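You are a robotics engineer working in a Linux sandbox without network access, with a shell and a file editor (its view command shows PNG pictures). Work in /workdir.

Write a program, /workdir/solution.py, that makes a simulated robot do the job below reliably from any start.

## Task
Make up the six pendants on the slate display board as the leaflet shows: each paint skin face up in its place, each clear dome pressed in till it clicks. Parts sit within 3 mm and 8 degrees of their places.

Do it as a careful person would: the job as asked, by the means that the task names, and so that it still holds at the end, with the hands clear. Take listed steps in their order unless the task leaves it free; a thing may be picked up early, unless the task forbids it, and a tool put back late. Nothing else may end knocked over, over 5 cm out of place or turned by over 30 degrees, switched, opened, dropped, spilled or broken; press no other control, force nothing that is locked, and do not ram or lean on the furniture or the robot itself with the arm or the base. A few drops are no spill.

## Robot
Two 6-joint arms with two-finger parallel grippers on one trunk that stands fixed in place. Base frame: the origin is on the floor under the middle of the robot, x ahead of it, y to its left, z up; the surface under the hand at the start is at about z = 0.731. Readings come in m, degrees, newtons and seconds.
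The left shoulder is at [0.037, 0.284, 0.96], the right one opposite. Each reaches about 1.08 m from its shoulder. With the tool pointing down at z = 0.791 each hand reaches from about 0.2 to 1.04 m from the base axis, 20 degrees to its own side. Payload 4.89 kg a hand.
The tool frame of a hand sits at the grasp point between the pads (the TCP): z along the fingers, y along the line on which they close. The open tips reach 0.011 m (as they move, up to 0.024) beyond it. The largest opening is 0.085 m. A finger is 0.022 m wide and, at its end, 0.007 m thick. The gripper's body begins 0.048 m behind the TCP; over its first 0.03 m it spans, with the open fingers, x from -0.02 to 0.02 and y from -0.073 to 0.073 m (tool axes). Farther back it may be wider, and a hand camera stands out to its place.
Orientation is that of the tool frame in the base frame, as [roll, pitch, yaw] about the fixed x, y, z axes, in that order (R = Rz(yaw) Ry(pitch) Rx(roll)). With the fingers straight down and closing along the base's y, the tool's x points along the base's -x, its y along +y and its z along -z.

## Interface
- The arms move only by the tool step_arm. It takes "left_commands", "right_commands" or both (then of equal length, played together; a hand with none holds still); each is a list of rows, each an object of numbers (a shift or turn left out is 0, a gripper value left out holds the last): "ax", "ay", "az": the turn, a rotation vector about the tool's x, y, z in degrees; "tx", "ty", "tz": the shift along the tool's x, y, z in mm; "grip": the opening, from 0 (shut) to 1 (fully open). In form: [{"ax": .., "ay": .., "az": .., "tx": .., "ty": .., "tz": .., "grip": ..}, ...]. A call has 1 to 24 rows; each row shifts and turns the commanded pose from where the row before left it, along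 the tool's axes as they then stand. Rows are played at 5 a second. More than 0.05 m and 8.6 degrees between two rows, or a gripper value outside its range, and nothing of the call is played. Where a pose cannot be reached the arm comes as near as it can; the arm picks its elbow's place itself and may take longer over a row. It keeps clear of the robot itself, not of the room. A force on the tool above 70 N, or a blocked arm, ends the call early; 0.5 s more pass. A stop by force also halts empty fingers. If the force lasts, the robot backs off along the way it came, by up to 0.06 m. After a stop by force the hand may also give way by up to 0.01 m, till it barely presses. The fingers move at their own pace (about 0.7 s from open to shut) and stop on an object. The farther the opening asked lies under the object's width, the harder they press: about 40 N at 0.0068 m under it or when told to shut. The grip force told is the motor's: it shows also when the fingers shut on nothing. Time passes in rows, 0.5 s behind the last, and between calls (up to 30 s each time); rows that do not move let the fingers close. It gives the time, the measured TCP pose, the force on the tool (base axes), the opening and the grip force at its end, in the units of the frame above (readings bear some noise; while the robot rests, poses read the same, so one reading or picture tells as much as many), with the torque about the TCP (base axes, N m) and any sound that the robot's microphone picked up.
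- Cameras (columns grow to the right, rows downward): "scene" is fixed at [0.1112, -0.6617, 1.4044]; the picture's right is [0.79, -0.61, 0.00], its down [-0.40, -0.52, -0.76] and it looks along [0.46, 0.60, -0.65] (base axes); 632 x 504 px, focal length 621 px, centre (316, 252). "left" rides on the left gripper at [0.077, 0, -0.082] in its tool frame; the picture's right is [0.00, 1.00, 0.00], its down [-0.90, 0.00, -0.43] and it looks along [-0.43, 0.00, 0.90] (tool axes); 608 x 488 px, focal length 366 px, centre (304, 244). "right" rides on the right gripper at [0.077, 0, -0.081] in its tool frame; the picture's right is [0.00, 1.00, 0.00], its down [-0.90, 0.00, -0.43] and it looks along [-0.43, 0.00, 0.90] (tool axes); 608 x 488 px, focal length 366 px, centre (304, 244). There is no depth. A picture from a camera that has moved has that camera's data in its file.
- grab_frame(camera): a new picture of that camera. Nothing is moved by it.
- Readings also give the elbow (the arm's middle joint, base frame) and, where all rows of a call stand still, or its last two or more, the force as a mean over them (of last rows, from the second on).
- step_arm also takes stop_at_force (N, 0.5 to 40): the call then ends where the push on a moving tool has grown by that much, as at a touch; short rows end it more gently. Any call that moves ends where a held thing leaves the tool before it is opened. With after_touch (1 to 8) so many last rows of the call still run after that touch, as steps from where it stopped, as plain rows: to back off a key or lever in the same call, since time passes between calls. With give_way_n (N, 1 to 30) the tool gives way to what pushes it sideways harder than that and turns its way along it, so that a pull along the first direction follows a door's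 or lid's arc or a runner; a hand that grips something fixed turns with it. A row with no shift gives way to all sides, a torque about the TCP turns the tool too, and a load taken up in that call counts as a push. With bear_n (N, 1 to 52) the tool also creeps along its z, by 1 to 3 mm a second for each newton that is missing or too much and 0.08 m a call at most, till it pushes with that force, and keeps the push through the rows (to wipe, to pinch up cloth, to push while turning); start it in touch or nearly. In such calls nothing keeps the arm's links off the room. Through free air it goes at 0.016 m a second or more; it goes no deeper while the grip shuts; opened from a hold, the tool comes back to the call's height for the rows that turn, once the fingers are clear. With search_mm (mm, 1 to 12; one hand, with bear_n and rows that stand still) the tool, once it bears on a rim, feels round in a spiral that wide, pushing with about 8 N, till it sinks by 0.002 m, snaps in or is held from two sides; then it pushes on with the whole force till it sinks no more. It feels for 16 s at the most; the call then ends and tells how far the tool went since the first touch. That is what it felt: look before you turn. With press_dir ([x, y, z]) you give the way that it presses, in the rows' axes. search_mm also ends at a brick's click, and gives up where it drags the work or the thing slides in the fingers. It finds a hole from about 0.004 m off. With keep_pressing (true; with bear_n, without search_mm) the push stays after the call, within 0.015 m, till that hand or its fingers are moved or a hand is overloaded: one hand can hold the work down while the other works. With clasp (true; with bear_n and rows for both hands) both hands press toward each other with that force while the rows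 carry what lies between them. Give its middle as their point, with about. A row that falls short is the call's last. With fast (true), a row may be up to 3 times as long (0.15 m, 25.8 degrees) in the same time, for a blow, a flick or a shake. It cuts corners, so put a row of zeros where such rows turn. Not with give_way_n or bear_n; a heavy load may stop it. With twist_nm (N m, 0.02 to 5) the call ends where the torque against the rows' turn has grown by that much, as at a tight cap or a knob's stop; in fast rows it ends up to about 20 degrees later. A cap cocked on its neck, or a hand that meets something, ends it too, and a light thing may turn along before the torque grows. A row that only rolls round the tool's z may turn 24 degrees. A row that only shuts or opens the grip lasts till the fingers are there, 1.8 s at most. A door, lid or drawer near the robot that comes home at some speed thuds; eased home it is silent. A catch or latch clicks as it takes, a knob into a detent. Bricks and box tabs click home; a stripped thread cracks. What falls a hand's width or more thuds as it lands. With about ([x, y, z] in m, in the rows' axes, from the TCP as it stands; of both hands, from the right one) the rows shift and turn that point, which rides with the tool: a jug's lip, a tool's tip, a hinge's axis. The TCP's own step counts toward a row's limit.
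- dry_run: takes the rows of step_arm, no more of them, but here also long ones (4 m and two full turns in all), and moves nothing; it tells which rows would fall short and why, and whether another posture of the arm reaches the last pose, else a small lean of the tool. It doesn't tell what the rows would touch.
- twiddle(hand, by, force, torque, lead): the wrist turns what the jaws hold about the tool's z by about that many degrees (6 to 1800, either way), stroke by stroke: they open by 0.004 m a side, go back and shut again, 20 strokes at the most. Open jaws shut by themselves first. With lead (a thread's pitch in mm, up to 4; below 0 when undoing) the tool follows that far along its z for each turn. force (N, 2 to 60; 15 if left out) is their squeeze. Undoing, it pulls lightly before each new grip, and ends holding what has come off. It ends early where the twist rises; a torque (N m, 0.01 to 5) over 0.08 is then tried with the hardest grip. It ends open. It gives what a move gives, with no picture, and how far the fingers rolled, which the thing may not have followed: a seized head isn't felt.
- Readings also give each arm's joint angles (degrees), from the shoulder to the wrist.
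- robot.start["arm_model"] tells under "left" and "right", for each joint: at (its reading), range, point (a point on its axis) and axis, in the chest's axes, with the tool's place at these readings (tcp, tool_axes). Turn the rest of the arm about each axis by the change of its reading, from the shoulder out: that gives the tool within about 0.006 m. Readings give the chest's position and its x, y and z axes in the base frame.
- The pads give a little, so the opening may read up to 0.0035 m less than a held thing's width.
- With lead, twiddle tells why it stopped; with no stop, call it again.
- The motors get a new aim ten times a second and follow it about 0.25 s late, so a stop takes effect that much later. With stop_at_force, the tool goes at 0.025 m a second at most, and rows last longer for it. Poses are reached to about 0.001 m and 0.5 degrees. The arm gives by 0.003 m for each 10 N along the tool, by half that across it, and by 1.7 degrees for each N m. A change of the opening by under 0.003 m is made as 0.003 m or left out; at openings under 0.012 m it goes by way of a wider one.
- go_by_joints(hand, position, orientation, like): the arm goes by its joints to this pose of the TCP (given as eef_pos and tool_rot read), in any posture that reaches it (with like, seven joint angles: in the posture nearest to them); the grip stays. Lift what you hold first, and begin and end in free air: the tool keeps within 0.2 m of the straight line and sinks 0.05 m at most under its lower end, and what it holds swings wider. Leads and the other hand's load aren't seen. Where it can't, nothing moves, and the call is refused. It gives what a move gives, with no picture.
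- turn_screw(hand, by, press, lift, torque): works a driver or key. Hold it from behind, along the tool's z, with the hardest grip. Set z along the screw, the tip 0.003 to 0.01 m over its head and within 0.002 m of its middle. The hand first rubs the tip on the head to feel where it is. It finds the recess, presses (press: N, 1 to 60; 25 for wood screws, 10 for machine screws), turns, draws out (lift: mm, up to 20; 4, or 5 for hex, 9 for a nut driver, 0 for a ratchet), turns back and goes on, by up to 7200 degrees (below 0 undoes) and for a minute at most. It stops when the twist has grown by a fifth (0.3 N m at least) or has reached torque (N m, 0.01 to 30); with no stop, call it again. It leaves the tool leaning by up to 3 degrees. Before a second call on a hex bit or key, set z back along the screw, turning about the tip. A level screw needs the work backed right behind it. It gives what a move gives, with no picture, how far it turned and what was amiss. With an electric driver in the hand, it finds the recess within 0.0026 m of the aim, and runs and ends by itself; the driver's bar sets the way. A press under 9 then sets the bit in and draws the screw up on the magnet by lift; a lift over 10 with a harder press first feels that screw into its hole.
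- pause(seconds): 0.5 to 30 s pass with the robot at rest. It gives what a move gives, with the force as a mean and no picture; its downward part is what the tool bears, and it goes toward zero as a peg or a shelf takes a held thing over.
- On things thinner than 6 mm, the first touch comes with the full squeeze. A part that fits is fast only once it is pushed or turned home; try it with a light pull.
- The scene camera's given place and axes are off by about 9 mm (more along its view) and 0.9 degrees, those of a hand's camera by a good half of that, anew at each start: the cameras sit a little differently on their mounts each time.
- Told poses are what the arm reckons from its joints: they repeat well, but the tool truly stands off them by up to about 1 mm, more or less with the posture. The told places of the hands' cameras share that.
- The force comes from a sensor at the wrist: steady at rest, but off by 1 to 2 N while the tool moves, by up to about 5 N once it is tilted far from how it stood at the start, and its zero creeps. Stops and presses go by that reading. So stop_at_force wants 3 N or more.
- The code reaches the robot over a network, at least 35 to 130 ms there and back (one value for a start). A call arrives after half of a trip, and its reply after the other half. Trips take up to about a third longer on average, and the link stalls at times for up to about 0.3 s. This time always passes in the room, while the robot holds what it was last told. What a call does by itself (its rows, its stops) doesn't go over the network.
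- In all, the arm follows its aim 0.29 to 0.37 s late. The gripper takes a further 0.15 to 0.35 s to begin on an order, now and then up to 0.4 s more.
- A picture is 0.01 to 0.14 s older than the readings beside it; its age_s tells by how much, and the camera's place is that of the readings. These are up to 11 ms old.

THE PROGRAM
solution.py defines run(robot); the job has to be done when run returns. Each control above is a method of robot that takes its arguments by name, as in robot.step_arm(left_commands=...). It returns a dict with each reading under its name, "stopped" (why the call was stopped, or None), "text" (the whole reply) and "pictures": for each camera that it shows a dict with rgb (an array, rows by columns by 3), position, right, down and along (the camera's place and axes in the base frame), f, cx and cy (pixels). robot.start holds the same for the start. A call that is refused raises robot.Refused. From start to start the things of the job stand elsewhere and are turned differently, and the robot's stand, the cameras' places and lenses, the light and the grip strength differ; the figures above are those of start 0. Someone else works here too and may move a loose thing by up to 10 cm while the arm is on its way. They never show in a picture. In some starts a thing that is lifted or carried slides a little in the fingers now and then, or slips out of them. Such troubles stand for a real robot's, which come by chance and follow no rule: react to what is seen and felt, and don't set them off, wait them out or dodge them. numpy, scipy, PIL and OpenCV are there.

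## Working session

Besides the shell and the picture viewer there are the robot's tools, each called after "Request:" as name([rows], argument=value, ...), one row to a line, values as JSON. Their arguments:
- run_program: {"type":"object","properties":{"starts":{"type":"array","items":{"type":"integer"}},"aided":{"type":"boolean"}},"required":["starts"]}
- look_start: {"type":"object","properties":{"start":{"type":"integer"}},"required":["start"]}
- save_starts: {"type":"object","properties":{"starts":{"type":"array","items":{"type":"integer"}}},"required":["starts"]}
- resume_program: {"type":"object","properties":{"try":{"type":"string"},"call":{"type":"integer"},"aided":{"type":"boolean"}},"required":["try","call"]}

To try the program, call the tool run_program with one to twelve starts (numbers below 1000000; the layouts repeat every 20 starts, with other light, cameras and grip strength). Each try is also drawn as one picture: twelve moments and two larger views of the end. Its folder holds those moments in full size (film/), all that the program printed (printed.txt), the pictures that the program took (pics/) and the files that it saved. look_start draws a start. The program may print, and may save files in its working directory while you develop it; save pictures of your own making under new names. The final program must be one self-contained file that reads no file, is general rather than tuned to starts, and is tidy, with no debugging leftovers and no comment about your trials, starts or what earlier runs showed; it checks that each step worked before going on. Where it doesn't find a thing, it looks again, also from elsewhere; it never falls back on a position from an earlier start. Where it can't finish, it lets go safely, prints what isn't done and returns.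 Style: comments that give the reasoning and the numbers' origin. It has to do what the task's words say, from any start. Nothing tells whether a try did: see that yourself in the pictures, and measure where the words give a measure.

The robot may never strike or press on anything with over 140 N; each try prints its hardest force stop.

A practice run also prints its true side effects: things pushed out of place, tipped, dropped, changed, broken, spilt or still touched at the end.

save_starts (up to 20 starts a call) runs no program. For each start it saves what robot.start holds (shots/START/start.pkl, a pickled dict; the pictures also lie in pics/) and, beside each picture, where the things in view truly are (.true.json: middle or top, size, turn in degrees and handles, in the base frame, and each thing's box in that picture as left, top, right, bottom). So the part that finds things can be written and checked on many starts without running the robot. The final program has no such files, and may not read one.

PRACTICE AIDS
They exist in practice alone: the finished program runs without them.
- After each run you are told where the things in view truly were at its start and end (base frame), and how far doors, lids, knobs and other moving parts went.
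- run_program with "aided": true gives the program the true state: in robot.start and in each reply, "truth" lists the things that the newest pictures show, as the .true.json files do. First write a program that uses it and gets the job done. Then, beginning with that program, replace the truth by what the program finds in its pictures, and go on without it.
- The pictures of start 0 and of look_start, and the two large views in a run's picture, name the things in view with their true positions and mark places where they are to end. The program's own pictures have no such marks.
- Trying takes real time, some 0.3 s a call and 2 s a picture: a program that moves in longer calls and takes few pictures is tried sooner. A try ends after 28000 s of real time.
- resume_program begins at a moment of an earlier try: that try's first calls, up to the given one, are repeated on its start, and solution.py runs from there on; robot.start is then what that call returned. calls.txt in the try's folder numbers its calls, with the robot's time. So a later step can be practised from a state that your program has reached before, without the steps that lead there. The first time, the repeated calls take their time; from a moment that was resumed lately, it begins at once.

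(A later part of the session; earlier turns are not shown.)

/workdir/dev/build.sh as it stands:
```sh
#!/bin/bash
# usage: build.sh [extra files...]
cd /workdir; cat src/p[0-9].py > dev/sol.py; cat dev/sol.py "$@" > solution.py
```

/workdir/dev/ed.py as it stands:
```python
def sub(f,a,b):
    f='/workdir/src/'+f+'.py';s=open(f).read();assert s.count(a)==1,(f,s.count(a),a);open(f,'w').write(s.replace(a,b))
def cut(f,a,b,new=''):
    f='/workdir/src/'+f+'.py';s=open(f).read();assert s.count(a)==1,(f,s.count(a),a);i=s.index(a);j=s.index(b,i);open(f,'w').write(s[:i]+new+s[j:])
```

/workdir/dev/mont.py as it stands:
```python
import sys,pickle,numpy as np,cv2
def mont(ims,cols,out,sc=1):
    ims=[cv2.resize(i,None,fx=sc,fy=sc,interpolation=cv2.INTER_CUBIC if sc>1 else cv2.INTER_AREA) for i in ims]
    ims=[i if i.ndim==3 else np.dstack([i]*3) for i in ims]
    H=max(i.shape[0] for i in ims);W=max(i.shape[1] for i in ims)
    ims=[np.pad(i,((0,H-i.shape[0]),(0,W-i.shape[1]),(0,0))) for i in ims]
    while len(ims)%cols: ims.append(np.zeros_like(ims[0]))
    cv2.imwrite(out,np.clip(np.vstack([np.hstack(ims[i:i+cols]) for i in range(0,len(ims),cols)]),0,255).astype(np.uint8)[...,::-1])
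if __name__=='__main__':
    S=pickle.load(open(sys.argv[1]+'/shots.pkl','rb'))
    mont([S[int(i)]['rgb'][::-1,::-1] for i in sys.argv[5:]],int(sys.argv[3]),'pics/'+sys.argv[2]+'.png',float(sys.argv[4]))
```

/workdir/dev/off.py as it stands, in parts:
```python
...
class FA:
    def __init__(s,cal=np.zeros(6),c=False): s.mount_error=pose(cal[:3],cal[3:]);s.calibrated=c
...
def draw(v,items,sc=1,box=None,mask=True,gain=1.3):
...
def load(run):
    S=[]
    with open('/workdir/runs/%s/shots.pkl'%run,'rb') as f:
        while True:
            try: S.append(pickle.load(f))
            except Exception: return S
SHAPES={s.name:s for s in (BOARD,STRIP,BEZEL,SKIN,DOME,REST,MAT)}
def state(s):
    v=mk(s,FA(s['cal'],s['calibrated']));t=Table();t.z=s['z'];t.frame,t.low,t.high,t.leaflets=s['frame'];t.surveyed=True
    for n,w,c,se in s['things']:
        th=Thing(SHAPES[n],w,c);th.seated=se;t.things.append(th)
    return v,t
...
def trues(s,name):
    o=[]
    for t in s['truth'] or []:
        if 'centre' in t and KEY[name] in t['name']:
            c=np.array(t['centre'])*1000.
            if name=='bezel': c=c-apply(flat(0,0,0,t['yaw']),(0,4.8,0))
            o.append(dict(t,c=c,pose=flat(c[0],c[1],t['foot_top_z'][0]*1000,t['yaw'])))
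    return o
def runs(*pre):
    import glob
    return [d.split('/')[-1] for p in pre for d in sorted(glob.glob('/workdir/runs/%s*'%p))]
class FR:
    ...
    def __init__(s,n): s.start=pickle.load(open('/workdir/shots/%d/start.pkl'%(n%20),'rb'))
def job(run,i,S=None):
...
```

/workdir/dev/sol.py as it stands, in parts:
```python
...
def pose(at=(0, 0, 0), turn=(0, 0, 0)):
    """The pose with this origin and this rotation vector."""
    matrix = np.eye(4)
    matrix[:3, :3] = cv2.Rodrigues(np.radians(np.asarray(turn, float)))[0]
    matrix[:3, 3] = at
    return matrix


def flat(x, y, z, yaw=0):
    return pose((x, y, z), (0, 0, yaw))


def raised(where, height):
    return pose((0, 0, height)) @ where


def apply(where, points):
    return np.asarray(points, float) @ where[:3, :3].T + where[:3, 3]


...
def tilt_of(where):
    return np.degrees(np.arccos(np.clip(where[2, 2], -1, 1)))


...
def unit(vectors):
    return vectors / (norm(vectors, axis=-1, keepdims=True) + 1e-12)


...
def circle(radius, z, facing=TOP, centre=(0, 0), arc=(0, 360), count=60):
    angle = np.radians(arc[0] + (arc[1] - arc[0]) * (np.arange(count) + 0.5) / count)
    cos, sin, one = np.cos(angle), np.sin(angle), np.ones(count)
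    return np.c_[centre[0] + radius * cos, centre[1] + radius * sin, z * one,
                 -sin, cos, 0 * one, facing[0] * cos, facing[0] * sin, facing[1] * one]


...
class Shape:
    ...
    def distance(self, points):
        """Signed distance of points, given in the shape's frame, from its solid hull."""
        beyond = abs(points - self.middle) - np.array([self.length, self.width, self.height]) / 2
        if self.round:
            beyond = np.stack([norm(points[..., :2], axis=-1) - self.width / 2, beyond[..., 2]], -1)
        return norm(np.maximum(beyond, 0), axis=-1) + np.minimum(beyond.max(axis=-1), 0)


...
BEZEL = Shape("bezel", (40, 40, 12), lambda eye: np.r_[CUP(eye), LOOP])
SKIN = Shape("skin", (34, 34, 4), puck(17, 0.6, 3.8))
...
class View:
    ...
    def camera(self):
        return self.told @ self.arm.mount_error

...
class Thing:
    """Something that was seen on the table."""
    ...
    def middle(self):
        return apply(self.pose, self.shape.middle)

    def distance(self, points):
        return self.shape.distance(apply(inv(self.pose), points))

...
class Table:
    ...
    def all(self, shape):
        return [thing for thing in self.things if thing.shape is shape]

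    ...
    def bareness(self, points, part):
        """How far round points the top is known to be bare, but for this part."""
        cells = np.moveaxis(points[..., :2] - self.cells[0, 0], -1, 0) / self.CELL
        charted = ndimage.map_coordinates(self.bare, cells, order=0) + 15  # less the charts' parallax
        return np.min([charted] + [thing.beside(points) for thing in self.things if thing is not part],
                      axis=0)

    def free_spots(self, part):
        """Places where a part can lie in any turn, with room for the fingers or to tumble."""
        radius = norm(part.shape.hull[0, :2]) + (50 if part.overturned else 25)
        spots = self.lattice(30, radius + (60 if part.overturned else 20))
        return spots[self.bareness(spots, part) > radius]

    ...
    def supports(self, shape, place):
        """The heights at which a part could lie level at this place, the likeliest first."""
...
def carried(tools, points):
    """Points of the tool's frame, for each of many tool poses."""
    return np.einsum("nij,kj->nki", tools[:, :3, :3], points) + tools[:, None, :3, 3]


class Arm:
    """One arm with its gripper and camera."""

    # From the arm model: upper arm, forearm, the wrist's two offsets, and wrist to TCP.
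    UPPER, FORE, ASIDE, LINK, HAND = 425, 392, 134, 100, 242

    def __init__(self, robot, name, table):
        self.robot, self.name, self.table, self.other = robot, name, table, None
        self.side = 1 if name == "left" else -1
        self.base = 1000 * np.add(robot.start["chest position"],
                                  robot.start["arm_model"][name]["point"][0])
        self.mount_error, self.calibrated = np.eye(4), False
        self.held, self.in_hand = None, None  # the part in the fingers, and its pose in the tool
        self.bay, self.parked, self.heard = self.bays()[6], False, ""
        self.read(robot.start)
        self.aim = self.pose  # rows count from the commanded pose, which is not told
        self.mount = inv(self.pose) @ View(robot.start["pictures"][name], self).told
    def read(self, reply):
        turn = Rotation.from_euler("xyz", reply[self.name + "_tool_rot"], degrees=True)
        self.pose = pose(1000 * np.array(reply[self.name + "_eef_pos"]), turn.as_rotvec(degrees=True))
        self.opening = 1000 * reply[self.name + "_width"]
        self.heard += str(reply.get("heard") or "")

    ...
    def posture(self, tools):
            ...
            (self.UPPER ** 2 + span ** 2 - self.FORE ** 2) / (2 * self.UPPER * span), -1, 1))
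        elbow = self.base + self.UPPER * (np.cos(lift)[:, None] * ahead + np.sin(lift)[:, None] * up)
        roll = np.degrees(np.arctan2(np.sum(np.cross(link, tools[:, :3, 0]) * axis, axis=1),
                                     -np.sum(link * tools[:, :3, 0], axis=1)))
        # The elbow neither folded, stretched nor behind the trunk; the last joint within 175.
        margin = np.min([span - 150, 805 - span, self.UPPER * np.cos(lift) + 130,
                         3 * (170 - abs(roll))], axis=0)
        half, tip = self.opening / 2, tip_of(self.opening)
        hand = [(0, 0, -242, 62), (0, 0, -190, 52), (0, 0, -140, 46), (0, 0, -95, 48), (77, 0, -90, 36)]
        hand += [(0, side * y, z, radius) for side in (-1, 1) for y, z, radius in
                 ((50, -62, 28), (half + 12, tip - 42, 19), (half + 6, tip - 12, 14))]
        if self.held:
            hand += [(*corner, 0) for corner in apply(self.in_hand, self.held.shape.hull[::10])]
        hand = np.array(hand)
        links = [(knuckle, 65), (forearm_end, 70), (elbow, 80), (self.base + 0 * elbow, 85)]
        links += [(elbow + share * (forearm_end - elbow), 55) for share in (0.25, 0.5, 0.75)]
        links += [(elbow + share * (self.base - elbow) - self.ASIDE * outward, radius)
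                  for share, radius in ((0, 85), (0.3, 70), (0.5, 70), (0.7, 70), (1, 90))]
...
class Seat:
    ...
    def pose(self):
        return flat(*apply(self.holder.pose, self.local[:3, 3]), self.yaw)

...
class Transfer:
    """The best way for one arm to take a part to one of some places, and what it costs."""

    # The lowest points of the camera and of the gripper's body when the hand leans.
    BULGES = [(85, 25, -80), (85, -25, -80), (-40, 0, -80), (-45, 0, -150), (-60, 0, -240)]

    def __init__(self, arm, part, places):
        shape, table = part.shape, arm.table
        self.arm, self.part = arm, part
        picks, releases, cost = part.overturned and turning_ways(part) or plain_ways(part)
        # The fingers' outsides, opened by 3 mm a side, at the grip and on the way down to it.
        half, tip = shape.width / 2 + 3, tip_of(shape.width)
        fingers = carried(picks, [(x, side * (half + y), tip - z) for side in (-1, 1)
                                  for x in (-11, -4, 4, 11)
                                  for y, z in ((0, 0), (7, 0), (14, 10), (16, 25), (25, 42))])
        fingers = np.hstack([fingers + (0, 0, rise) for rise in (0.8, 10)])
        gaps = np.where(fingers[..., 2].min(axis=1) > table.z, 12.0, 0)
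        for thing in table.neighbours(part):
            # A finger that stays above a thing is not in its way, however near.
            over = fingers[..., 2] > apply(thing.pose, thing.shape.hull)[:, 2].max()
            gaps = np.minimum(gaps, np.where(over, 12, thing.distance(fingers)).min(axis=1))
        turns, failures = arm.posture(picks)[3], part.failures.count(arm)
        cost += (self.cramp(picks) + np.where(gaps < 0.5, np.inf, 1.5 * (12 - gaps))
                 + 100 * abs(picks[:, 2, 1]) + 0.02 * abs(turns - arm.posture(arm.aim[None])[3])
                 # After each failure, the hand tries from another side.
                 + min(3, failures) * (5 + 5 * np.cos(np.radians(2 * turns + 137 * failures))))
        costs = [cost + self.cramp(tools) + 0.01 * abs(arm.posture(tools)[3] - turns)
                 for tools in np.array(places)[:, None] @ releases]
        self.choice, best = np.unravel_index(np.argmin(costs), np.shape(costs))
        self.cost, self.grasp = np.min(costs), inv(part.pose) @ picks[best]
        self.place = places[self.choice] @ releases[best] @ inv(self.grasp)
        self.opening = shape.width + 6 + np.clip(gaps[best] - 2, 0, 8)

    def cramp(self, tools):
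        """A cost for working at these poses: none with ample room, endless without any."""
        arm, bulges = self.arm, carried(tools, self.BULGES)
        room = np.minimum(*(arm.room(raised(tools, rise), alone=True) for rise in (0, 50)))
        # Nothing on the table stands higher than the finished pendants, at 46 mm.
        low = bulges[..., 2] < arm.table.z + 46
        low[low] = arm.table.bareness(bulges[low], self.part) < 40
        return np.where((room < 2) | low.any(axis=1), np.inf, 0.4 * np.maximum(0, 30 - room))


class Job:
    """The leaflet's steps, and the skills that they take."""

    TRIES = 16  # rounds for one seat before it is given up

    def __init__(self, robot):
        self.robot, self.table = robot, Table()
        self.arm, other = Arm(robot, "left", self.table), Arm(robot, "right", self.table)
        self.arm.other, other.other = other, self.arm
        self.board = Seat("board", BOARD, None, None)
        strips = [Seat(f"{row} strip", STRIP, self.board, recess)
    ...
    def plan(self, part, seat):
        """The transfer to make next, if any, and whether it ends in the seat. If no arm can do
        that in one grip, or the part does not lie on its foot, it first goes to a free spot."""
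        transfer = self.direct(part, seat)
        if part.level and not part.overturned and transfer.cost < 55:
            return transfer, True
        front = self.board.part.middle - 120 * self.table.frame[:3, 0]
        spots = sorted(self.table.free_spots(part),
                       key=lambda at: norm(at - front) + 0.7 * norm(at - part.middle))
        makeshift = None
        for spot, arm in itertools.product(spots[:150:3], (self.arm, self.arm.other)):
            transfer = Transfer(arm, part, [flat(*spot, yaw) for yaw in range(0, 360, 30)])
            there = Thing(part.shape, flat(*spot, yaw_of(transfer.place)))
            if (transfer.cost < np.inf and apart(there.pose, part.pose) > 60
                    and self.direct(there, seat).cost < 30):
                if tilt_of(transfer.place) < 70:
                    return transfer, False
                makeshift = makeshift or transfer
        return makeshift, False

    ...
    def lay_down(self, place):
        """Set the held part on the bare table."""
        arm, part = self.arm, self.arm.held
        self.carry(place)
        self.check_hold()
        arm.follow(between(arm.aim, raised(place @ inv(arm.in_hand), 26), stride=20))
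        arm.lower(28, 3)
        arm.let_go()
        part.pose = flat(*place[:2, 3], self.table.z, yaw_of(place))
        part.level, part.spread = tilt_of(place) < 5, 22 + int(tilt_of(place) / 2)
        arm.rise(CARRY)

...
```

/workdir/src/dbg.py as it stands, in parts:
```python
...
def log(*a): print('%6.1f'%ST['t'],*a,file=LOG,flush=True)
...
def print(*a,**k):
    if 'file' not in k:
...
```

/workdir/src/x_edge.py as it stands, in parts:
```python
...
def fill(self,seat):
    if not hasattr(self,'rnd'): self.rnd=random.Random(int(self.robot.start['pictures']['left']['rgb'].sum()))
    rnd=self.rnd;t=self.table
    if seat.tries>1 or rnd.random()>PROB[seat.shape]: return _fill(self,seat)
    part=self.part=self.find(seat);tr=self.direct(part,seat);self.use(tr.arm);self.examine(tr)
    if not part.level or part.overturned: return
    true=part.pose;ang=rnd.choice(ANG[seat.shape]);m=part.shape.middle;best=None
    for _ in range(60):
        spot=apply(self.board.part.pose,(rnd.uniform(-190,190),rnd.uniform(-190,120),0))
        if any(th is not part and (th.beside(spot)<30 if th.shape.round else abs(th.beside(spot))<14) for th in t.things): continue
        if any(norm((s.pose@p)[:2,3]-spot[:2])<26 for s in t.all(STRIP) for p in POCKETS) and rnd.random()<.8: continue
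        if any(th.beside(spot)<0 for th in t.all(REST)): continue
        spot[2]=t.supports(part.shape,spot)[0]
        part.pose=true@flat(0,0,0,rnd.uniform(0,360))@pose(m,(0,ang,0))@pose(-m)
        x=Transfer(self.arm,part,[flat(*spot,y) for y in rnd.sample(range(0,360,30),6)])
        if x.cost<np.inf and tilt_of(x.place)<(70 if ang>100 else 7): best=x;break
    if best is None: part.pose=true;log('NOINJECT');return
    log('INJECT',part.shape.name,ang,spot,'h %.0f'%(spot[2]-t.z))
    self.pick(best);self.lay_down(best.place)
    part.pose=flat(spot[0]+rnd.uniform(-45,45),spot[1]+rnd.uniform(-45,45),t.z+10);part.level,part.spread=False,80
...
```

Request:
run_program(starts=[207], aided=true)

```text
start 207: the program ran to its end; ended at 1370 s after 741 calls; force stops 0; side effects: none; picture: runs/022_start207/film.png
truly, at the start (base frame, m): slate display board middle [0.654, 0.168, 0.751], turned -81.0 degrees; display strip middle [0.46, 0.184, 0.749], turned 91.0 degrees; display strip middle [0.515, 0.558, 0.749], turned -83.0 degrees; pendant bezel middle [0.714, 0.363, 0.748], turned -35.0 degrees; red paint skin disc middle [0.748, -0.005, 0.763], turned -92.0 degrees; pendant bezel middle [0.764, 0.505, 0.748], turned 174.0 degrees; yellow paint skin disc middle [0.744, -0.129, 0.763], turned -92.0 degrees; pendant bezel middle [0.613, 0.37, 0.748], turned -139.0 degrees; green paint skin disc middle [0.686, -0.003, 0.763], turned -92.0 degrees; pendant bezel middle [0.391, 0.341, 0.748], turned 36.0 degrees; blue paint skin disc middle [0.682, -0.127, 0.763], turned -92.0 degrees; pendant bezel middle [0.457, 0.425, 0.748], turned 135.0 degrees; purple paint skin disc middle [0.684, -0.065, 0.763], turned -92.0 degrees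; pendant bezel middle [0.534, 0.355, 0.748], turned -91.0 degrees; pink paint skin disc middle [0.746, -0.067, 0.763], turned -92.0 degrees; clear dome middle [0.916, -0.134, 0.749], turned 159.0 degrees
truly, at the end (base frame, m): slate display board middle [0.654, 0.168, 0.751], turned -81.0 degrees; display strip middle [0.694, 0.174, 0.762], turned -81.0 degrees; display strip middle [0.615, 0.161, 0.762], turned -81.0 degrees; pendant bezel middle [0.687, 0.231, 0.771], turned -79.0 degrees; red paint skin disc middle [0.682, 0.229, 0.77], turned -82.0 degrees; pendant bezel middle [0.625, 0.104, 0.771], turned -81.0 degrees; yellow paint skin disc middle [0.691, 0.172, 0.77], turned -77.0 degrees; pendant bezel middle [0.696, 0.173, 0.771], turned -80.0 degrees; green paint skin disc middle [0.701, 0.115, 0.77], turned -83.0 degrees; pendant bezel middle [0.608, 0.219, 0.771], turned -81.0 degrees; blue paint skin disc middle [0.602, 0.218, 0.77], turned -80.0 degrees; pendant bezel middle [0.616, 0.161, 0.771], turned -80.0 degrees; purple paint skin disc middle [0.611, 0.161, 0.77], turned -79.0 degrees; pendant bezel middle [0.705, 0.116, 0.771], turned -80.0 degrees; pink paint skin disc middle [0.62, 0.103, 0.77], turned -77.0 degrees; clear dome middle [0.603, 0.218, 0.78], turned -109.0 degrees
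All six pendants are made up.
```

```bash
cd /workdir; grep -n "INJECT\|LOC\|PRINT\|LAID\|DRAG\|END" runs/022_start207/log.txt | cut -c1-150; grep -A14 "INJECT [bd]" runs/022_start207/log.txt | cut -c1-170 | head -70
```

```text
28: 265.9 NOINJECT
51: 363.4 NOINJECT
64: 411.1 NOINJECT
77: 457.8 INJECT bezel 180 [564.68 305.63 742.  ] h 0
83: 485.7 lay_down LAID (568.2 299.6 760.1 y-96.2 t65.0)
85: 494.4 LOC3 bezel 74 75 532 332 -0 None 80 True
92: 552.6 lay_down LAID (494.3 332.9 759.9 y-150.0 t65.0)
94: 561.4 LOC3 bezel 78 79 494 333 -150 None 54 True
106: 605.2 NOINJECT
169: 855.0 NOINJECT
181: 906.3 LOC2 dome 139 140 542 52 0 None 22 True
188: 938.0 lay_down LAID (509.1 111.9 742.0 y-150.0 t0.0)
235:1143.1 INJECT dome 180 [546.35 303.65 742.  ] h 0
241:1172.8 lay_down LAID (548.5 303.7 757.5 y180.0 t65.0)
243:1183.3 LOC3 dome 167 168 536 295 -0 None 80 True
251:1231.7 lay_down LAID (573.0 359.4 757.7 y-173.8 t65.0)
253:1241.3 LOC3 dome 173 174 573 359 -174 None 54 True
275:1370.2 PRINT #184 All six pendants are made up.
276:1370.2 END real 1311 cpu 241 pics 184
 457.8 INJECT bezel 180 [564.68 305.63 742.  ] h 0
 457.8 pick left cost 99.8 open 54 tool (465.3 414.2 766.0 y-72.6 t115.0) -> (559.5 314.6 768.8 y-60.0 t130.0)
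 468.5 lower touch False tips 14.8
 472.9 picked #72  []
 478.1 hold #73 w39.5 at [-5.06  0.46 19.45] d [-0.99  0.46  1.32] rot [ 0.41 -1.28 -0.24] sc 0.63 0.63
 482.3 lower touch True tips 12.2 foot 17.9
 485.7 lay_down LAID (568.2 299.6 760.1 y-96.2 t65.0)
 485.7 find === bezel of the purple pendant try 2 #74 (532.1 332.1 752.0 y-0.0 t0.0)
 494.4 LOC3 bezel 74 75 532 332 -0 None 80 True
 494.4 examine #76 (571.6 312.4 754.0 y126.6 t180.0) level True TRUE d(7.6 6.1) foot742 y-55 t180
 494.4 pick left cost 100.6 open 54 tool (583.8 321.4 766.0 y36.6 t115.0) -> (485.7 347.9 768.6 y-60.0 t130.0)
 534.0 lower touch False tips 15.8
 537.8 picked #76  []
 545.7 hold #77 w39.9 at [-4.48  0.38 18.84] d [0.27 0.4  0.  ] rot [-1.16 -0.4   0.52] sc 0.67 0.67
 549.4 lower touch True tips 21.0 foot 26.7
--
1143.1 INJECT dome 180 [546.35 303.65 742.  ] h 0
1143.1 pick right cost 108.0 open 49 tool (730.9 -239.2 764.0 y-47.8 t115.0) -> (535.5 303.7 768.8 y0.0 t130.0)
1154.7 lower touch False tips 12.5
1158.9 picked #165  []
1165.1 hold #166 w34.3 at [ 0.75  0.03 16.58] d [0. 0. 0.] rot [ 0. -0.  0.] sc 0.27 0.28
1169.4 lower touch False tips 10.5 foot 14.0
1172.8 lay_down LAID (548.5 303.7 757.5 y180.0 t65.0)
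1172.8 find === dome of the purple pendant try 2 #167 (536.0 295.0 752.0 y-0.0 t0.0)
1183.3 LOC3 dome 167 168 536 295 -0 None 80 True
1183.3 examine #169 (531.7 303.0 757.0 y180.0 t180.0) level True 
1200.8 examine #171 (531.3 303.1 757.0 y-180.0 t180.0) level True 
1200.8 pick left cost 100.2 open 49 tool (539.2 316.7 764.0 y60.0 t115.0) -> (561.8 365.9 769.0 y-30.0 t130.0)
1212.1 lower touch False tips 12.8
1216.4 picked #171  []
1224.0 hold #172 w34.3 at [-0.6   0.54 16.9 ] d [-0.87  0.5   0.47] rot [-0.72  1.15 -1.52] sc 0.73 0.73
```

```bash
cd /workdir/dev; python - <<'E'
from ed import *
cut('p5','''    # The lowest points of the camera and of the gripper's body when the hand leans.''','''    def __init__(self, arm, part, places):''')
cut('p5','''        arm, bulges = self.arm, carried(tools, self.BULGES)''','''

class Job:''','''        arm, table = self.arm, self.arm.table
        room = np.minimum(*(arm.room(raised(tools, rise), alone=True) for rise in (0, 50)))
        # A leaning hand comes low, but nothing stands higher than the pendants, at 46 mm.
        centres = carried(tools, arm.BODY[:, :3])
        low = centres[..., 2] - arm.BODY[:, 3] < table.z + 46
        gaps = np.full(low.shape, np.inf)
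        gaps[low] = np.min([thing.distance(centres[low]) for thing in table.things
                            if thing is not self.part], axis=0)
        blocked = (room < 2) | (gaps < arm.BODY[:, 3]).any(axis=1)
        return np.where(blocked, np.inf, 0.4 * np.maximum(0, 30 - room))
''')
sub('p4','''    UPPER, FORE, ASIDE, LINK, HAND = 425, 392, 134, 100, 242
''','''    UPPER, FORE, ASIDE, LINK, HAND = 425, 392, 134, 100, 242
    # Balls (x, y, z, radius) that enclose the wrist, the gripper's body and the camera.
    BODY = np.array([(0, 0, -242, 62), (0, 0, -190, 52), (0, 0, -140, 46), (0, 0, -95, 48),
                     (77, 0, -90, 36)])
''')
sub('p4','''        hand = [(0, 0, -242, 62), (0, 0, -190, 52), (0, 0, -140, 46), (0, 0, -95, 48), (77, 0, -90, 36)]
''','''        hand = list(self.BODY)
''')
sub('p5','''        spots = sorted(self.table.free_spots(part),
                       key=lambda at: norm(at - front) + 0.7 * norm(at - part.middle))
''','''        spots = self.table.free_spots(part)
        openness = np.minimum(self.table.bareness(spots, part), 130) * 4 * part.overturned
        spots = spots[np.argsort(norm(spots - front, axis=1) + 0.7 * norm(spots - part.middle, axis=1)
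                                 - openness)]
''')
sub('p5','22 + int(tilt_of(place) / 2)','22 + min(40, int(tilt_of(place) / 2))')
E
cd ..; sed -i 's/^PROB=.*/PROB={STRIP:0,BEZEL:1,SKIN:0,DOME:.5};ANG={BEZEL:(90,),SKIN:(180,),DOME:(90,)}/; s/range(60)/range(150)/; s/rnd.sample(range(0,360,30),6)/range(0,360,30)/' src/x_edge.py; python - <<'E'
s=open('/workdir/src/x_edge.py').read()
s=s.replace("part.pose=true@flat(0,0,0,rnd.uniform(0,360))@pose(m,(0,ang,0))@pose(-m)","y=flat(0,0,0,rnd.uniform(0,360));part.pose=true@y@pose(m,(0,ang,0))@pose(-m)@inv(y)")
s+='''
_ns=Job.next_seat
def ns(self):
    for s in self.seats:
        if s.shape is SKIN and not s.part: s.part=Thing(SKIN,pose()) if s.parent.part else None
    return _ns(self)
Job.next_seat=ns
'''
open('/workdir/src/x_edge.py','w').write(s)
E
dev/build.sh; cd dev; python - <<'E'
from off import *
import random
j=job('022_start207',50);t=j.table;rnd=random.Random(1)
part=[b for b in t.all(BEZEL) if not b.seated][0];true=part.pose;m=part.shape.middle
for _ in range(14):
    spot=apply(j.board.part.pose,(rnd.uniform(-190,190),rnd.uniform(-190,120),0));spot[2]=t.supports(part.shape,spot)[0]
    y=flat(0,0,0,rnd.uniform(0,360));part.pose=true@y@pose(m,(0,90,0))@pose(-m)@inv(y);t0=time.time()
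    x=Transfer(j.arm,part,[flat(*spot,y) for y in range(0,360,30)]);print(spot,'%.0f %.0f %.2f'%(x.cost,tilt_of(x.place),time.time()-t0))
E
```

```text
[703.16 316.93 742.  ] 29 0 0.10
[602.88 254.05 760.  ] 45 25 0.10
[716.93 120.02 769.  ] 27 0 0.10
[693.09 356.1  742.  ] 46 25 0.10
[483.07  39.15 742.  ] 45 25 0.10
[549.91  65.77 742.  ] inf 0 0.19
[500.32 -11.61 748.  ] inf 0 0.19
[756.19 168.87 742.  ] 60 45 0.09
[578.09 264.81 760.  ] inf 0 0.19
[583.23 263.68 760.  ] inf 0 0.18
[520.59 249.05 742.  ] 32 0 0.09
[552.51 167.05 742.  ] inf 0 0.19
[657.28  38.65 742.  ] inf 0 0.20
[750.72 304.86 742.  ] inf 0 0.19
```

```bash
cd /workdir; dev/build.sh src/dbg.py src/x_edge.py
```

```text
(no output)
```

Request:
run_program(starts=[207,212], aided=true)

```text
start 207: the program ran to its end; ended at 4489 s after 1760 calls; force stops 0; side effects: none; picture: runs/023_start207/film.png
truly, at the start (base frame, m): slate display board middle [0.654, 0.168, 0.751], turned -81.0 degrees; display strip middle [0.46, 0.184, 0.749], turned 91.0 degrees; display strip middle [0.515, 0.558, 0.749], turned -83.0 degrees; pendant bezel middle [0.714, 0.363, 0.748], turned -35.0 degrees; red paint skin disc middle [0.748, -0.005, 0.763], turned -92.0 degrees; pendant bezel middle [0.764, 0.505, 0.748], turned 174.0 degrees; yellow paint skin disc middle [0.744, -0.129, 0.763], turned -92.0 degrees; pendant bezel middle [0.613, 0.37, 0.748], turned -139.0 degrees; green paint skin disc middle [0.686, -0.003, 0.763], turned -92.0 degrees; pendant bezel middle [0.391, 0.341, 0.748], turned 36.0 degrees; blue paint skin disc middle [0.682, -0.127, 0.763], turned -92.0 degrees; pendant bezel middle [0.457, 0.425, 0.748], turned 135.0 degrees; purple paint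 skin disc middle [0.684, -0.065, 0.763], turned -92.0 degrees; pendant bezel middle [0.534, 0.355, 0.748], turned -91.0 degrees; pink paint skin disc middle [0.746, -0.067, 0.763], turned -92.0 degrees; clear dome middle [0.916, -0.134, 0.749], turned 159.0 degrees
truly, at the end (base frame, m): slate display board middle [0.586, 0.147, 0.751], turned -79.0 degrees; display strip middle [0.626, 0.155, 0.762], turned -79.0 degrees; display strip middle [0.546, 0.139, 0.762], turned -79.0 degrees; pendant bezel middle [0.481, 0.208, 0.759], turned 101.0 degrees; red paint skin disc middle [0.748, -0.005, 0.763], turned -92.0 degrees; pendant bezel middle [0.639, 0.098, 0.771], turned -77.0 degrees; yellow paint skin disc middle [0.486, 0.127, 0.744], turned -90.0 degrees; pendant bezel middle [0.616, 0.212, 0.771], turned -81.0 degrees; green paint skin disc middle [0.493, 0.092, 0.744], turned 3.0 degrees; pendant bezel middle [0.627, 0.155, 0.771], turned -80.0 degrees; blue paint skin disc middle [0.65, -0.206, 0.744], turned -91.0 degrees; pendant bezel middle [0.722, 0.319, 0.764], turned -90.0 degrees; purple paint skin disc middle [0.684, -0.065, 0.763], turned -92.0 degrees; pendant bezel middle [0.752, 0.292, 0.759], turned 168.0 degrees; pink paint skin disc middle [0.746, -0.067, 0.763], turned -92.0 degrees; clear dome middle [0.916, -0.134, 0.749], turned 159.0 degrees
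Not done: bezel of the blue pendant, bezel of the purple pendant, bezel of the pink pendant, blue skin, purple skin, pink skin, dome of the green pendant, dome of the blue pendant, dome of the purple pendant, dome of the pink pendant

start 212: the program ran to its end; ended at 1647 s after 743 calls; force stops 0; side effects: none; picture: runs/023_start212/film.png
truly, at the start (base frame, m): slate display board middle [0.679, 0.181, 0.754], turned -89.0 degrees; display strip middle [0.494, 0.096, 0.752], turned -43.0 degrees; display strip middle [0.603, 0.54, 0.752], turned -175.0 degrees; pendant bezel middle [0.355, 0.48, 0.751], turned -22.0 degrees; red paint skin disc middle [0.769, 0.026, 0.766], turned -74.0 degrees; yellow paint skin disc middle [0.802, -0.094, 0.766], turned -74.0 degrees; pendant bezel middle [0.415, 0.391, 0.751], turned 1.0 degrees; green paint skin disc middle [0.709, 0.009, 0.766], turned -74.0 degrees; pendant bezel middle [0.443, 0.569, 0.751], turned -32.0 degrees; blue paint skin disc middle [0.743, -0.111, 0.766], turned -74.0 degrees; pendant bezel middle [0.668, 0.439, 0.751], turned -19.0 degrees; purple paint skin disc middle [0.726, -0.051, 0.766], turned -74.0 degrees; pendant bezel middle [0.485, 0.324, 0.751], turned 42.0 degrees; pink paint skin disc middle [0.786, -0.034, 0.766], turned -74.0 degrees; clear dome middle [0.712, -0.204, 0.752], turned -142.0 degrees; clear dome middle [0.914, -0.119, 0.752], turned 76.0 degrees
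truly, at the end (base frame, m): slate display board middle [0.679, 0.181, 0.754], turned -89.0 degrees; display strip middle [0.72, 0.181, 0.765], turned -89.0 degrees; display strip middle [0.64, 0.181, 0.765], turned -89.0 degrees; pendant bezel middle [0.722, 0.124, 0.774], turned -90.0 degrees; red paint skin disc middle [0.769, 0.026, 0.766], turned -74.0 degrees; pendant bezel middle [0.642, 0.123, 0.774], turned -90.0 degrees; yellow paint skin disc middle [0.802, -0.094, 0.766], turned -74.0 degrees; pendant bezel middle [0.64, 0.181, 0.774], turned -88.0 degrees; green paint skin disc middle [0.709, 0.009, 0.766], turned -74.0 degrees; pendant bezel middle [0.641, 0.24, 0.774], turned -92.0 degrees; blue paint skin disc middle [0.743, -0.111, 0.766], turned -74.0 degrees; pendant bezel middle [0.72, 0.239, 0.774], turned -89.0 degrees; purple paint skin disc middle [0.726, -0.051, 0.766], turned -74.0 degrees; pendant bezel middle [0.721, 0.182, 0.774], turned -90.0 degrees; pink paint skin disc middle [0.786, -0.034, 0.766], turned -74.0 degrees; clear dome middle [0.636, 0.24, 0.783], turned -138.0 degrees
All six pendants are made up.
```

```bash
cd /workdir; for r in 212 207; do echo == $r; grep -A1 "LOC" runs/023_start$r/log.txt | grep examine > /tmp/e; grep "INJECT\|LOC\|PRINT\|LAID\|DRAG\|END" runs/023_start$r/log.txt | cat - /tmp/e | sort -n -s -k1,1 | cut -c1-125 | head -75; done
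```

```text
== 212
 265.9 INJECT bezel 90 [566.11 243.77 744.19] h 0
 293.6 lay_down LAID (566.1 259.1 744.2 y-33.5 t0.0)
 309.6 LOC3 bezel 40 41 577 288 -0 None 80 True
 309.6 examine #42 (566.5 264.3 764.5 y-90.4 t90.4) level False TRUE d(-2.5 11.1) foot737 y0 t90
 353.7 drag DRAGGED (537.6 272.1 764.5 y-90.4 t90.4)
 367.5 LOC3 bezel 43 44 538 266 -90 None 45 True
 367.5 examine #45 (550.9 281.0 744.2 y16.2 t0.0) level True TRUE d(-0.4 -0.4) foot745 y16 t0
 407.2 INJECT bezel 90 [578.   100.62 744.19] h 0
 441.0 lay_down LAID (585.7 113.9 744.2 y3.0 t0.0)
 450.9 LOC3 bezel 54 55 568 128 -0 None 80 True
 450.9 examine #56 (567.9 114.6 744.2 y38.8 t0.0) level True TRUE d(-0.2 -0.6) foot745 y39 t0
 495.0 INJECT bezel 90 [536.92 201.2  744.19] h 0
 526.3 lay_down LAID (544.6 214.5 744.2 y-4.9 t0.0)
 535.4 LOC3 bezel 65 66 500 237 -0 None 80 False
 567.5 PRINT #69 Trouble: the part is no longer where it was seen
 620.3 INJECT bezel 90 [678.73 301.86 744.19] h 0
 648.0 lay_down LAID (692.0 309.5 744.2 y-20.8 t0.0)
 658.4 LOC3 bezel 79 80 703 302 -0 None 80 True
 658.4 examine #81 (708.9 325.5 744.2 y-17.4 t0.0) level True TRUE d(-0.7 0.1) foot745 y-17 t0
 722.4 INJECT bezel 90 [550.21 154.72 744.19] h 0
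 749.5 lay_down LAID (550.2 163.5 744.2 y33.3 t0.0)
 758.6 LOC3 bezel 90 91 510 197 -0 None 80 True
 758.6 examine #92 (536.5 182.2 755.8 y149.4 t174.5) level False TRUE d(3.9 8.3) foot745 y-30 t180
 816.3 lay_down LAID (459.0 369.6 761.7 y-9.6 t61.2)
 825.6 LOC3 bezel 94 95 459 370 -10 None 52 True
 825.6 examine #96 (453.4 358.6 744.2 y-16.5 t0.0) level True TRUE d(-0.2 -0.9) foot745 y-17 t0
 874.5 INJECT bezel 90 [574.62  70.31 744.19] h 0
 903.1 lay_down LAID (586.1 76.9 745.9 y-104.5 t5.0)
 914.1 LOC3 bezel 105 106 615 57 -0 None 80 True
 914.1 examine #107 (581.8 69.8 764.1 y-157.8 t88.8) level False TRUE d(-5.0 2.0) foot737 y-62 t90
 971.6 lay_down LAID (462.5 374.8 746.3 y161.9 t6.2)
 981.7 LOC3 bezel 109 110 462 375 162 None 25 True
 981.7 examine #111 (457.4 359.8 756.2 y-174.7 t180.0) level True TRUE d(-1.0 9.6) foot745 y5 t180
1033.9 lay_down LAID (506.7 412.1 762.2 y2.4 t65.0)
1043.4 LOC3 bezel 113 114 507 412 2 None 54 True
1043.4 examine #115 (491.9 398.7 744.2 y-12.1 t0.0) level True TRUE d(-0.1 -0.6) foot745 y-12 t0
1255.1 INJECT dome 90 [606.57  -4.45 750.19] h 6
1290.0 lay_down LAID (606.6 7.1 750.2 y70.1 t0.0)
1299.1 LOC3 dome 139 140 579 19 -0 None 80 True
1299.1 examine #141 (607.8 12.4 767.6 y177.5 t90.5) level False TRUE d(-0.2 6.4) foot748 y-180 t90
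1359.8 lay_down LAID (480.8 267.8 744.3 y30.0 t0.5)
1482.6 INJECT dome 90 [506.89 303.45 744.19] h 0
1512.5 lay_down LAID (504.4 307.8 744.2 y-46.7 t0.0)
1521.8 LOC3 dome 156 157 550 262 -0 None 80 True
1521.8 examine #158 (494.0 309.5 761.9 y-149.5 t91.1) level False 
1585.4 lay_down LAID (458.5 373.8 744.5 y150.0 t1.1)
1646.9 PRINT #165 All six pendants are made up.
1646.9 END real 1802 cpu 521 pics 165
== 207
 268.5 INJECT bezel 90 [482.22 229.73 742.26] h 0
 298.1 lay_down LAID (486.6 237.4 742.3 y-56.0 t0.0)
 308.0 LOC3 bezel 40 41 517 257 -0 None 80 False
 339.9 PRINT #44 Trouble: the part is no longer where it was seen
 391.3 INJECT bezel 90 [691.28 300.85 742.26] h 0
 417.7 lay_down LAID (698.9 314.1 742.3 y-98.9 t0.0)
 426.0 LOC3 bezel 54 55 654 344 -0 None 80 False
 457.9 PRINT #58 Trouble: the part is no longer where it was seen
 506.9 INJECT bezel 90 [705.4  325.21 742.26] h 0
 536.5 lay_down LAID (720.7 325.2 742.3 y-135.9 t0.0)
 545.0 LOC3 bezel 68 69 664 319 -0 None 80 False
 576.9 PRINT #72 Trouble: the part is no longer where it was seen
1054.2 PRINT #161 Trouble: no such part was found
1495.3 PRINT #243 Trouble: no such part was found
1939.5 PRINT #325 Trouble: no such part was found
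2378.8 PRINT #407 Trouble: no such part was found
2818.0 PRINT #489 Trouble: no such part was found
3265.1 PRINT #571 Trouble: no such part was found
3282.9 INJECT dome 90 [550.3   83.35 742.26] h 0
3313.0 lay_down LAID (547.8 87.7 742.3 y-142.5 t0.0)
3328.1 LOC3 dome 574 575 591 115 -0 None 80 True
3328.1 examine #576 (535.6 97.5 742.3 y180.0 t0.0) level True 
3370.0 PRINT #578 Trouble: the fingers did not close on the part
3404.6 PRINT #581 Trouble: the fingers did not close on the part
3439.7 PRINT #584 Trouble: the fingers did not close on the part
3545.5 INJECT dome 90 [617.38 189.59 769.26] h 27
3574.4 lay_down LAID (617.4 184.6 769.3 y-31.3 t0.0)
3585.2 LOC3 dome 592 593 599 211 -0 None 80 True
3585.2 examine #594 (612.6 213.6 784.3 y-108.0 t180.0) level True 
3639.3 lay_down LAID (621.2 401.6 757.9 y-126.5 t65.0)
3648.4 LOC3 dome 596 597 621 402 -126 None 54 True
3648.4 examine #598 (624.1 412.6 742.3 y90.1 t0.0) level True 
3723.4 LOC2 dome 602 603 741 -130 0 None 22 True
3723.4 examine #603 (742.5 -130.0 757.9 y134.8 t18.1) level False 
3753.0 PRINT #607 Trouble: the arm fell short of its goal
3754.3 PRINT #607 Trouble: the arm fell short of its goal
3759.4 PRINT #608 Trouble: the arm fell short of its goal
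3760.7 PRINT #608 Trouble: the arm fell short of its goal
3763.6 PRINT #608 Trouble: 1.071764705882353 is not a number from 0 to 1
3827.1 drag DRAGGED (572.3 225.7 775.3 y0.0 t180.0)
3833.4 LOC2 dome 611 612 559 112 0 None 22 True
3833.4 examine #612 (549.8 110.9 740.4 y135.0 t19.3) level False 
3850.7 PRINT #614 Trouble: the fingers met something on the way down
3870.4 LOC3 dome 614 615 552 113 135 None 22 True
3870.4 examine #616 (550.8 111.1 737.2 y-108.0 t6.5) level False 
3917.7 drag DRAGGED (535.8 137.1 737.2 y-108.0 t6.5)
3932.5 LOC3 dome 617 618 535 138 -108 None 45 True
3932.5 examine #619 (536.1 138.0 742.3 y90.1 t0.0) level True 
3974.2 PRINT #621 Trouble: the fingers did not close on the part
4006.9 PRINT #624 Trouble: the fingers did not close on the part
4023.9 LOC2 dome 624 625 572 226 0 None 45 True
4023.9 examine #625 (586.5 220.2 773.2 y-0.0 t178.8) level False 
4062.4 PRINT #626 Trouble: the arm fell short of its goal
4077.6 LOC2 dome 626 627 683 -127 -0 None 22 True
4077.6 examine #627 (682.3 -126.0 759.6 y0.0 t20.1) level False 
4110.9 lay_down LAID (649.4 -207.8 742.3 y0.0 t0.0)
4132.2 PRINT #636 Trouble: the bezel is not where it was
4143.9 lay_down LAID (827.1 -70.8 742.4 y9.0 t0.4)
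4198.0 PRINT #640 Trouble: the arm fell short of its goal
4246.6 PRINT #642 Trouble: the arm fell short of its goal
4262.1 LOC2 dome 642 643 555 143 -0 None 45 True
4262.1 examine #643 (585.0 95.5 775.3 y180.0 t180.0) level True 
4298.7 PRINT #644 Trouble: the arm fell short of its goal
4312.9 LOC2 dome 644 645 573 150 -0 None 22 True
4312.9 examine #645 (564.3 145.8 775.3 y-89.6 t174.3) level False 
4347.7 PRINT #646 Trouble: the arm fell short of its goal
4378.2 LOC3 dome 646 647 535 139 -90 None 45 True
4378.2 examine #648 (554.1 141.2 771.9 y0.0 t179.5) level False 
4424.7 drag DRAGGED (525.1 133.5 771.9 y0.0 t179.5)
4434.3 LOC3 dome 649 650 525 134 0 None 45 True
4434.3 examine #651 (492.7 91.5 736.5 y-90.1 t4.5) level False 
4475.5 PRINT #653 Trouble: the fingers met something on the way down
4489.1 PRINT #653 Not done: bezel of the blue pendant, bezel of the purple pendant, bezel of the pink pendant, blue skin, pur
4489.1 END real 4902 cpu 2071 pics 653
```

```bash
cd /workdir/dev; cat > mkloc.py <<'E'
from off import *
import re,os
os.makedirs('locs',exist_ok=True)
for r in runs(*sys.argv[1:]):
    S=load(r);out=[]
    for l in open('/workdir/runs/%s/log.txt'%r):
        w=l.split()
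        if len(w)>2 and w[1] in('LOC2','LOC3'):
            i=int(w[3]);out.append((r[:3]+r[-3:],i,w[2],float(w[5]),float(w[6]),float(w[7]),None if w[8]=='None' else w[8],int(w[9]),S[i:i+int(w[1][3])]))
    pickle.dump(out,open('locs/%s.pkl'%r,'wb'));del S
E
python mkloc.py 022 023
cat >> off.py <<'E'
def locs(*pre):
    import glob
    for p in pre or ('',):
        for f in sorted(glob.glob('locs/%s*'%p)):
            for r,i,n,x,y,yaw,col,sp,S in pickle.load(open(f,'rb')):
                V=[state(s)[0] for s in S];tb=state(S[-1])[1];q=min(tb.all(SHAPES[n]),key=lambda t:norm(t.middle[:2]-(x,y)));q.spread=sp
                T=[t for s in S for t in trues(s,n) if norm(t['c'][:2]-(x,y))<sp*1.6 and not(t['tilt']<2 and t['c'][2]>tb.z+25)]
                yield r,i,V,tb,q,list({tuple(np.round(t['c'])):t for t in T}.values())
E
cat > t53.py <<'E'
from off import *
I=[]
for r,i,V,tb,q,T in locs('023'):
    if (r,i) in [('023212',65),('023207',40),('023207',54),('023207',68),('023212',40)]:
        print(r,i,q.middle,[(t['c'],t['tilt'],t['yaw']) for t in T],[unit(v.eye-q.middle) for v in V])
        for v in V: I.append(np.ascontiguousarray(draw(v,[(circle(80,0),q.pose)],1,170)))
mont(I,3,'/workdir/pics/a.png',1)
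E
python t53.py
```

```text
023207 40 [516.67 256.83 758.26] [(array([523.47, 221.11, 759.  ]), 90, 149.0), (array([529.2 , 355.08, 748.  ]), 0, -91.0)] [array([ 0.15, -0.13,  0.98]), array([-0.33,  0.34,  0.88]), array([-0.59, -0.33,  0.73])]
023207 54 [653.61 344.15 758.26] [(array([723.4 , 307.16, 759.  ]), 90, 150.0)] [array([0.1 , 0.18, 0.98]), array([-0.24, -0.41,  0.88]), array([ 0.48, -0.49,  0.73])]
023207 68 [663.88 319.37 758.26] [(array([717.2, 319. , 764. ]), 90, -90.0), (array([753. , 296.7, 759. ]), 90, 168.0)] [array([0.2 , 0.06, 0.98]), array([-0.46, -0.11,  0.88]), array([-0.01, -0.68,  0.73])]
023212 40 [576.75 288.3  760.19] [(array([569. , 253.2, 769. ]), 90, 0.0), (array([488.21, 320.43, 751.  ]), 0, 42.0)] [array([-0.19,  0.1 ,  0.98]), array([ 0.4 , -0.24,  0.89]), array([0.49, 0.47, 0.73])]
023212 65 [499.8  236.67 760.19] [(array([536.6 , 212.84, 769.  ]), 90, -30.0)] [array([0.17, 0.12, 0.98]), array([-0.41, -0.22,  0.89]), array([ 0.16, -0.66,  0.73])]
```

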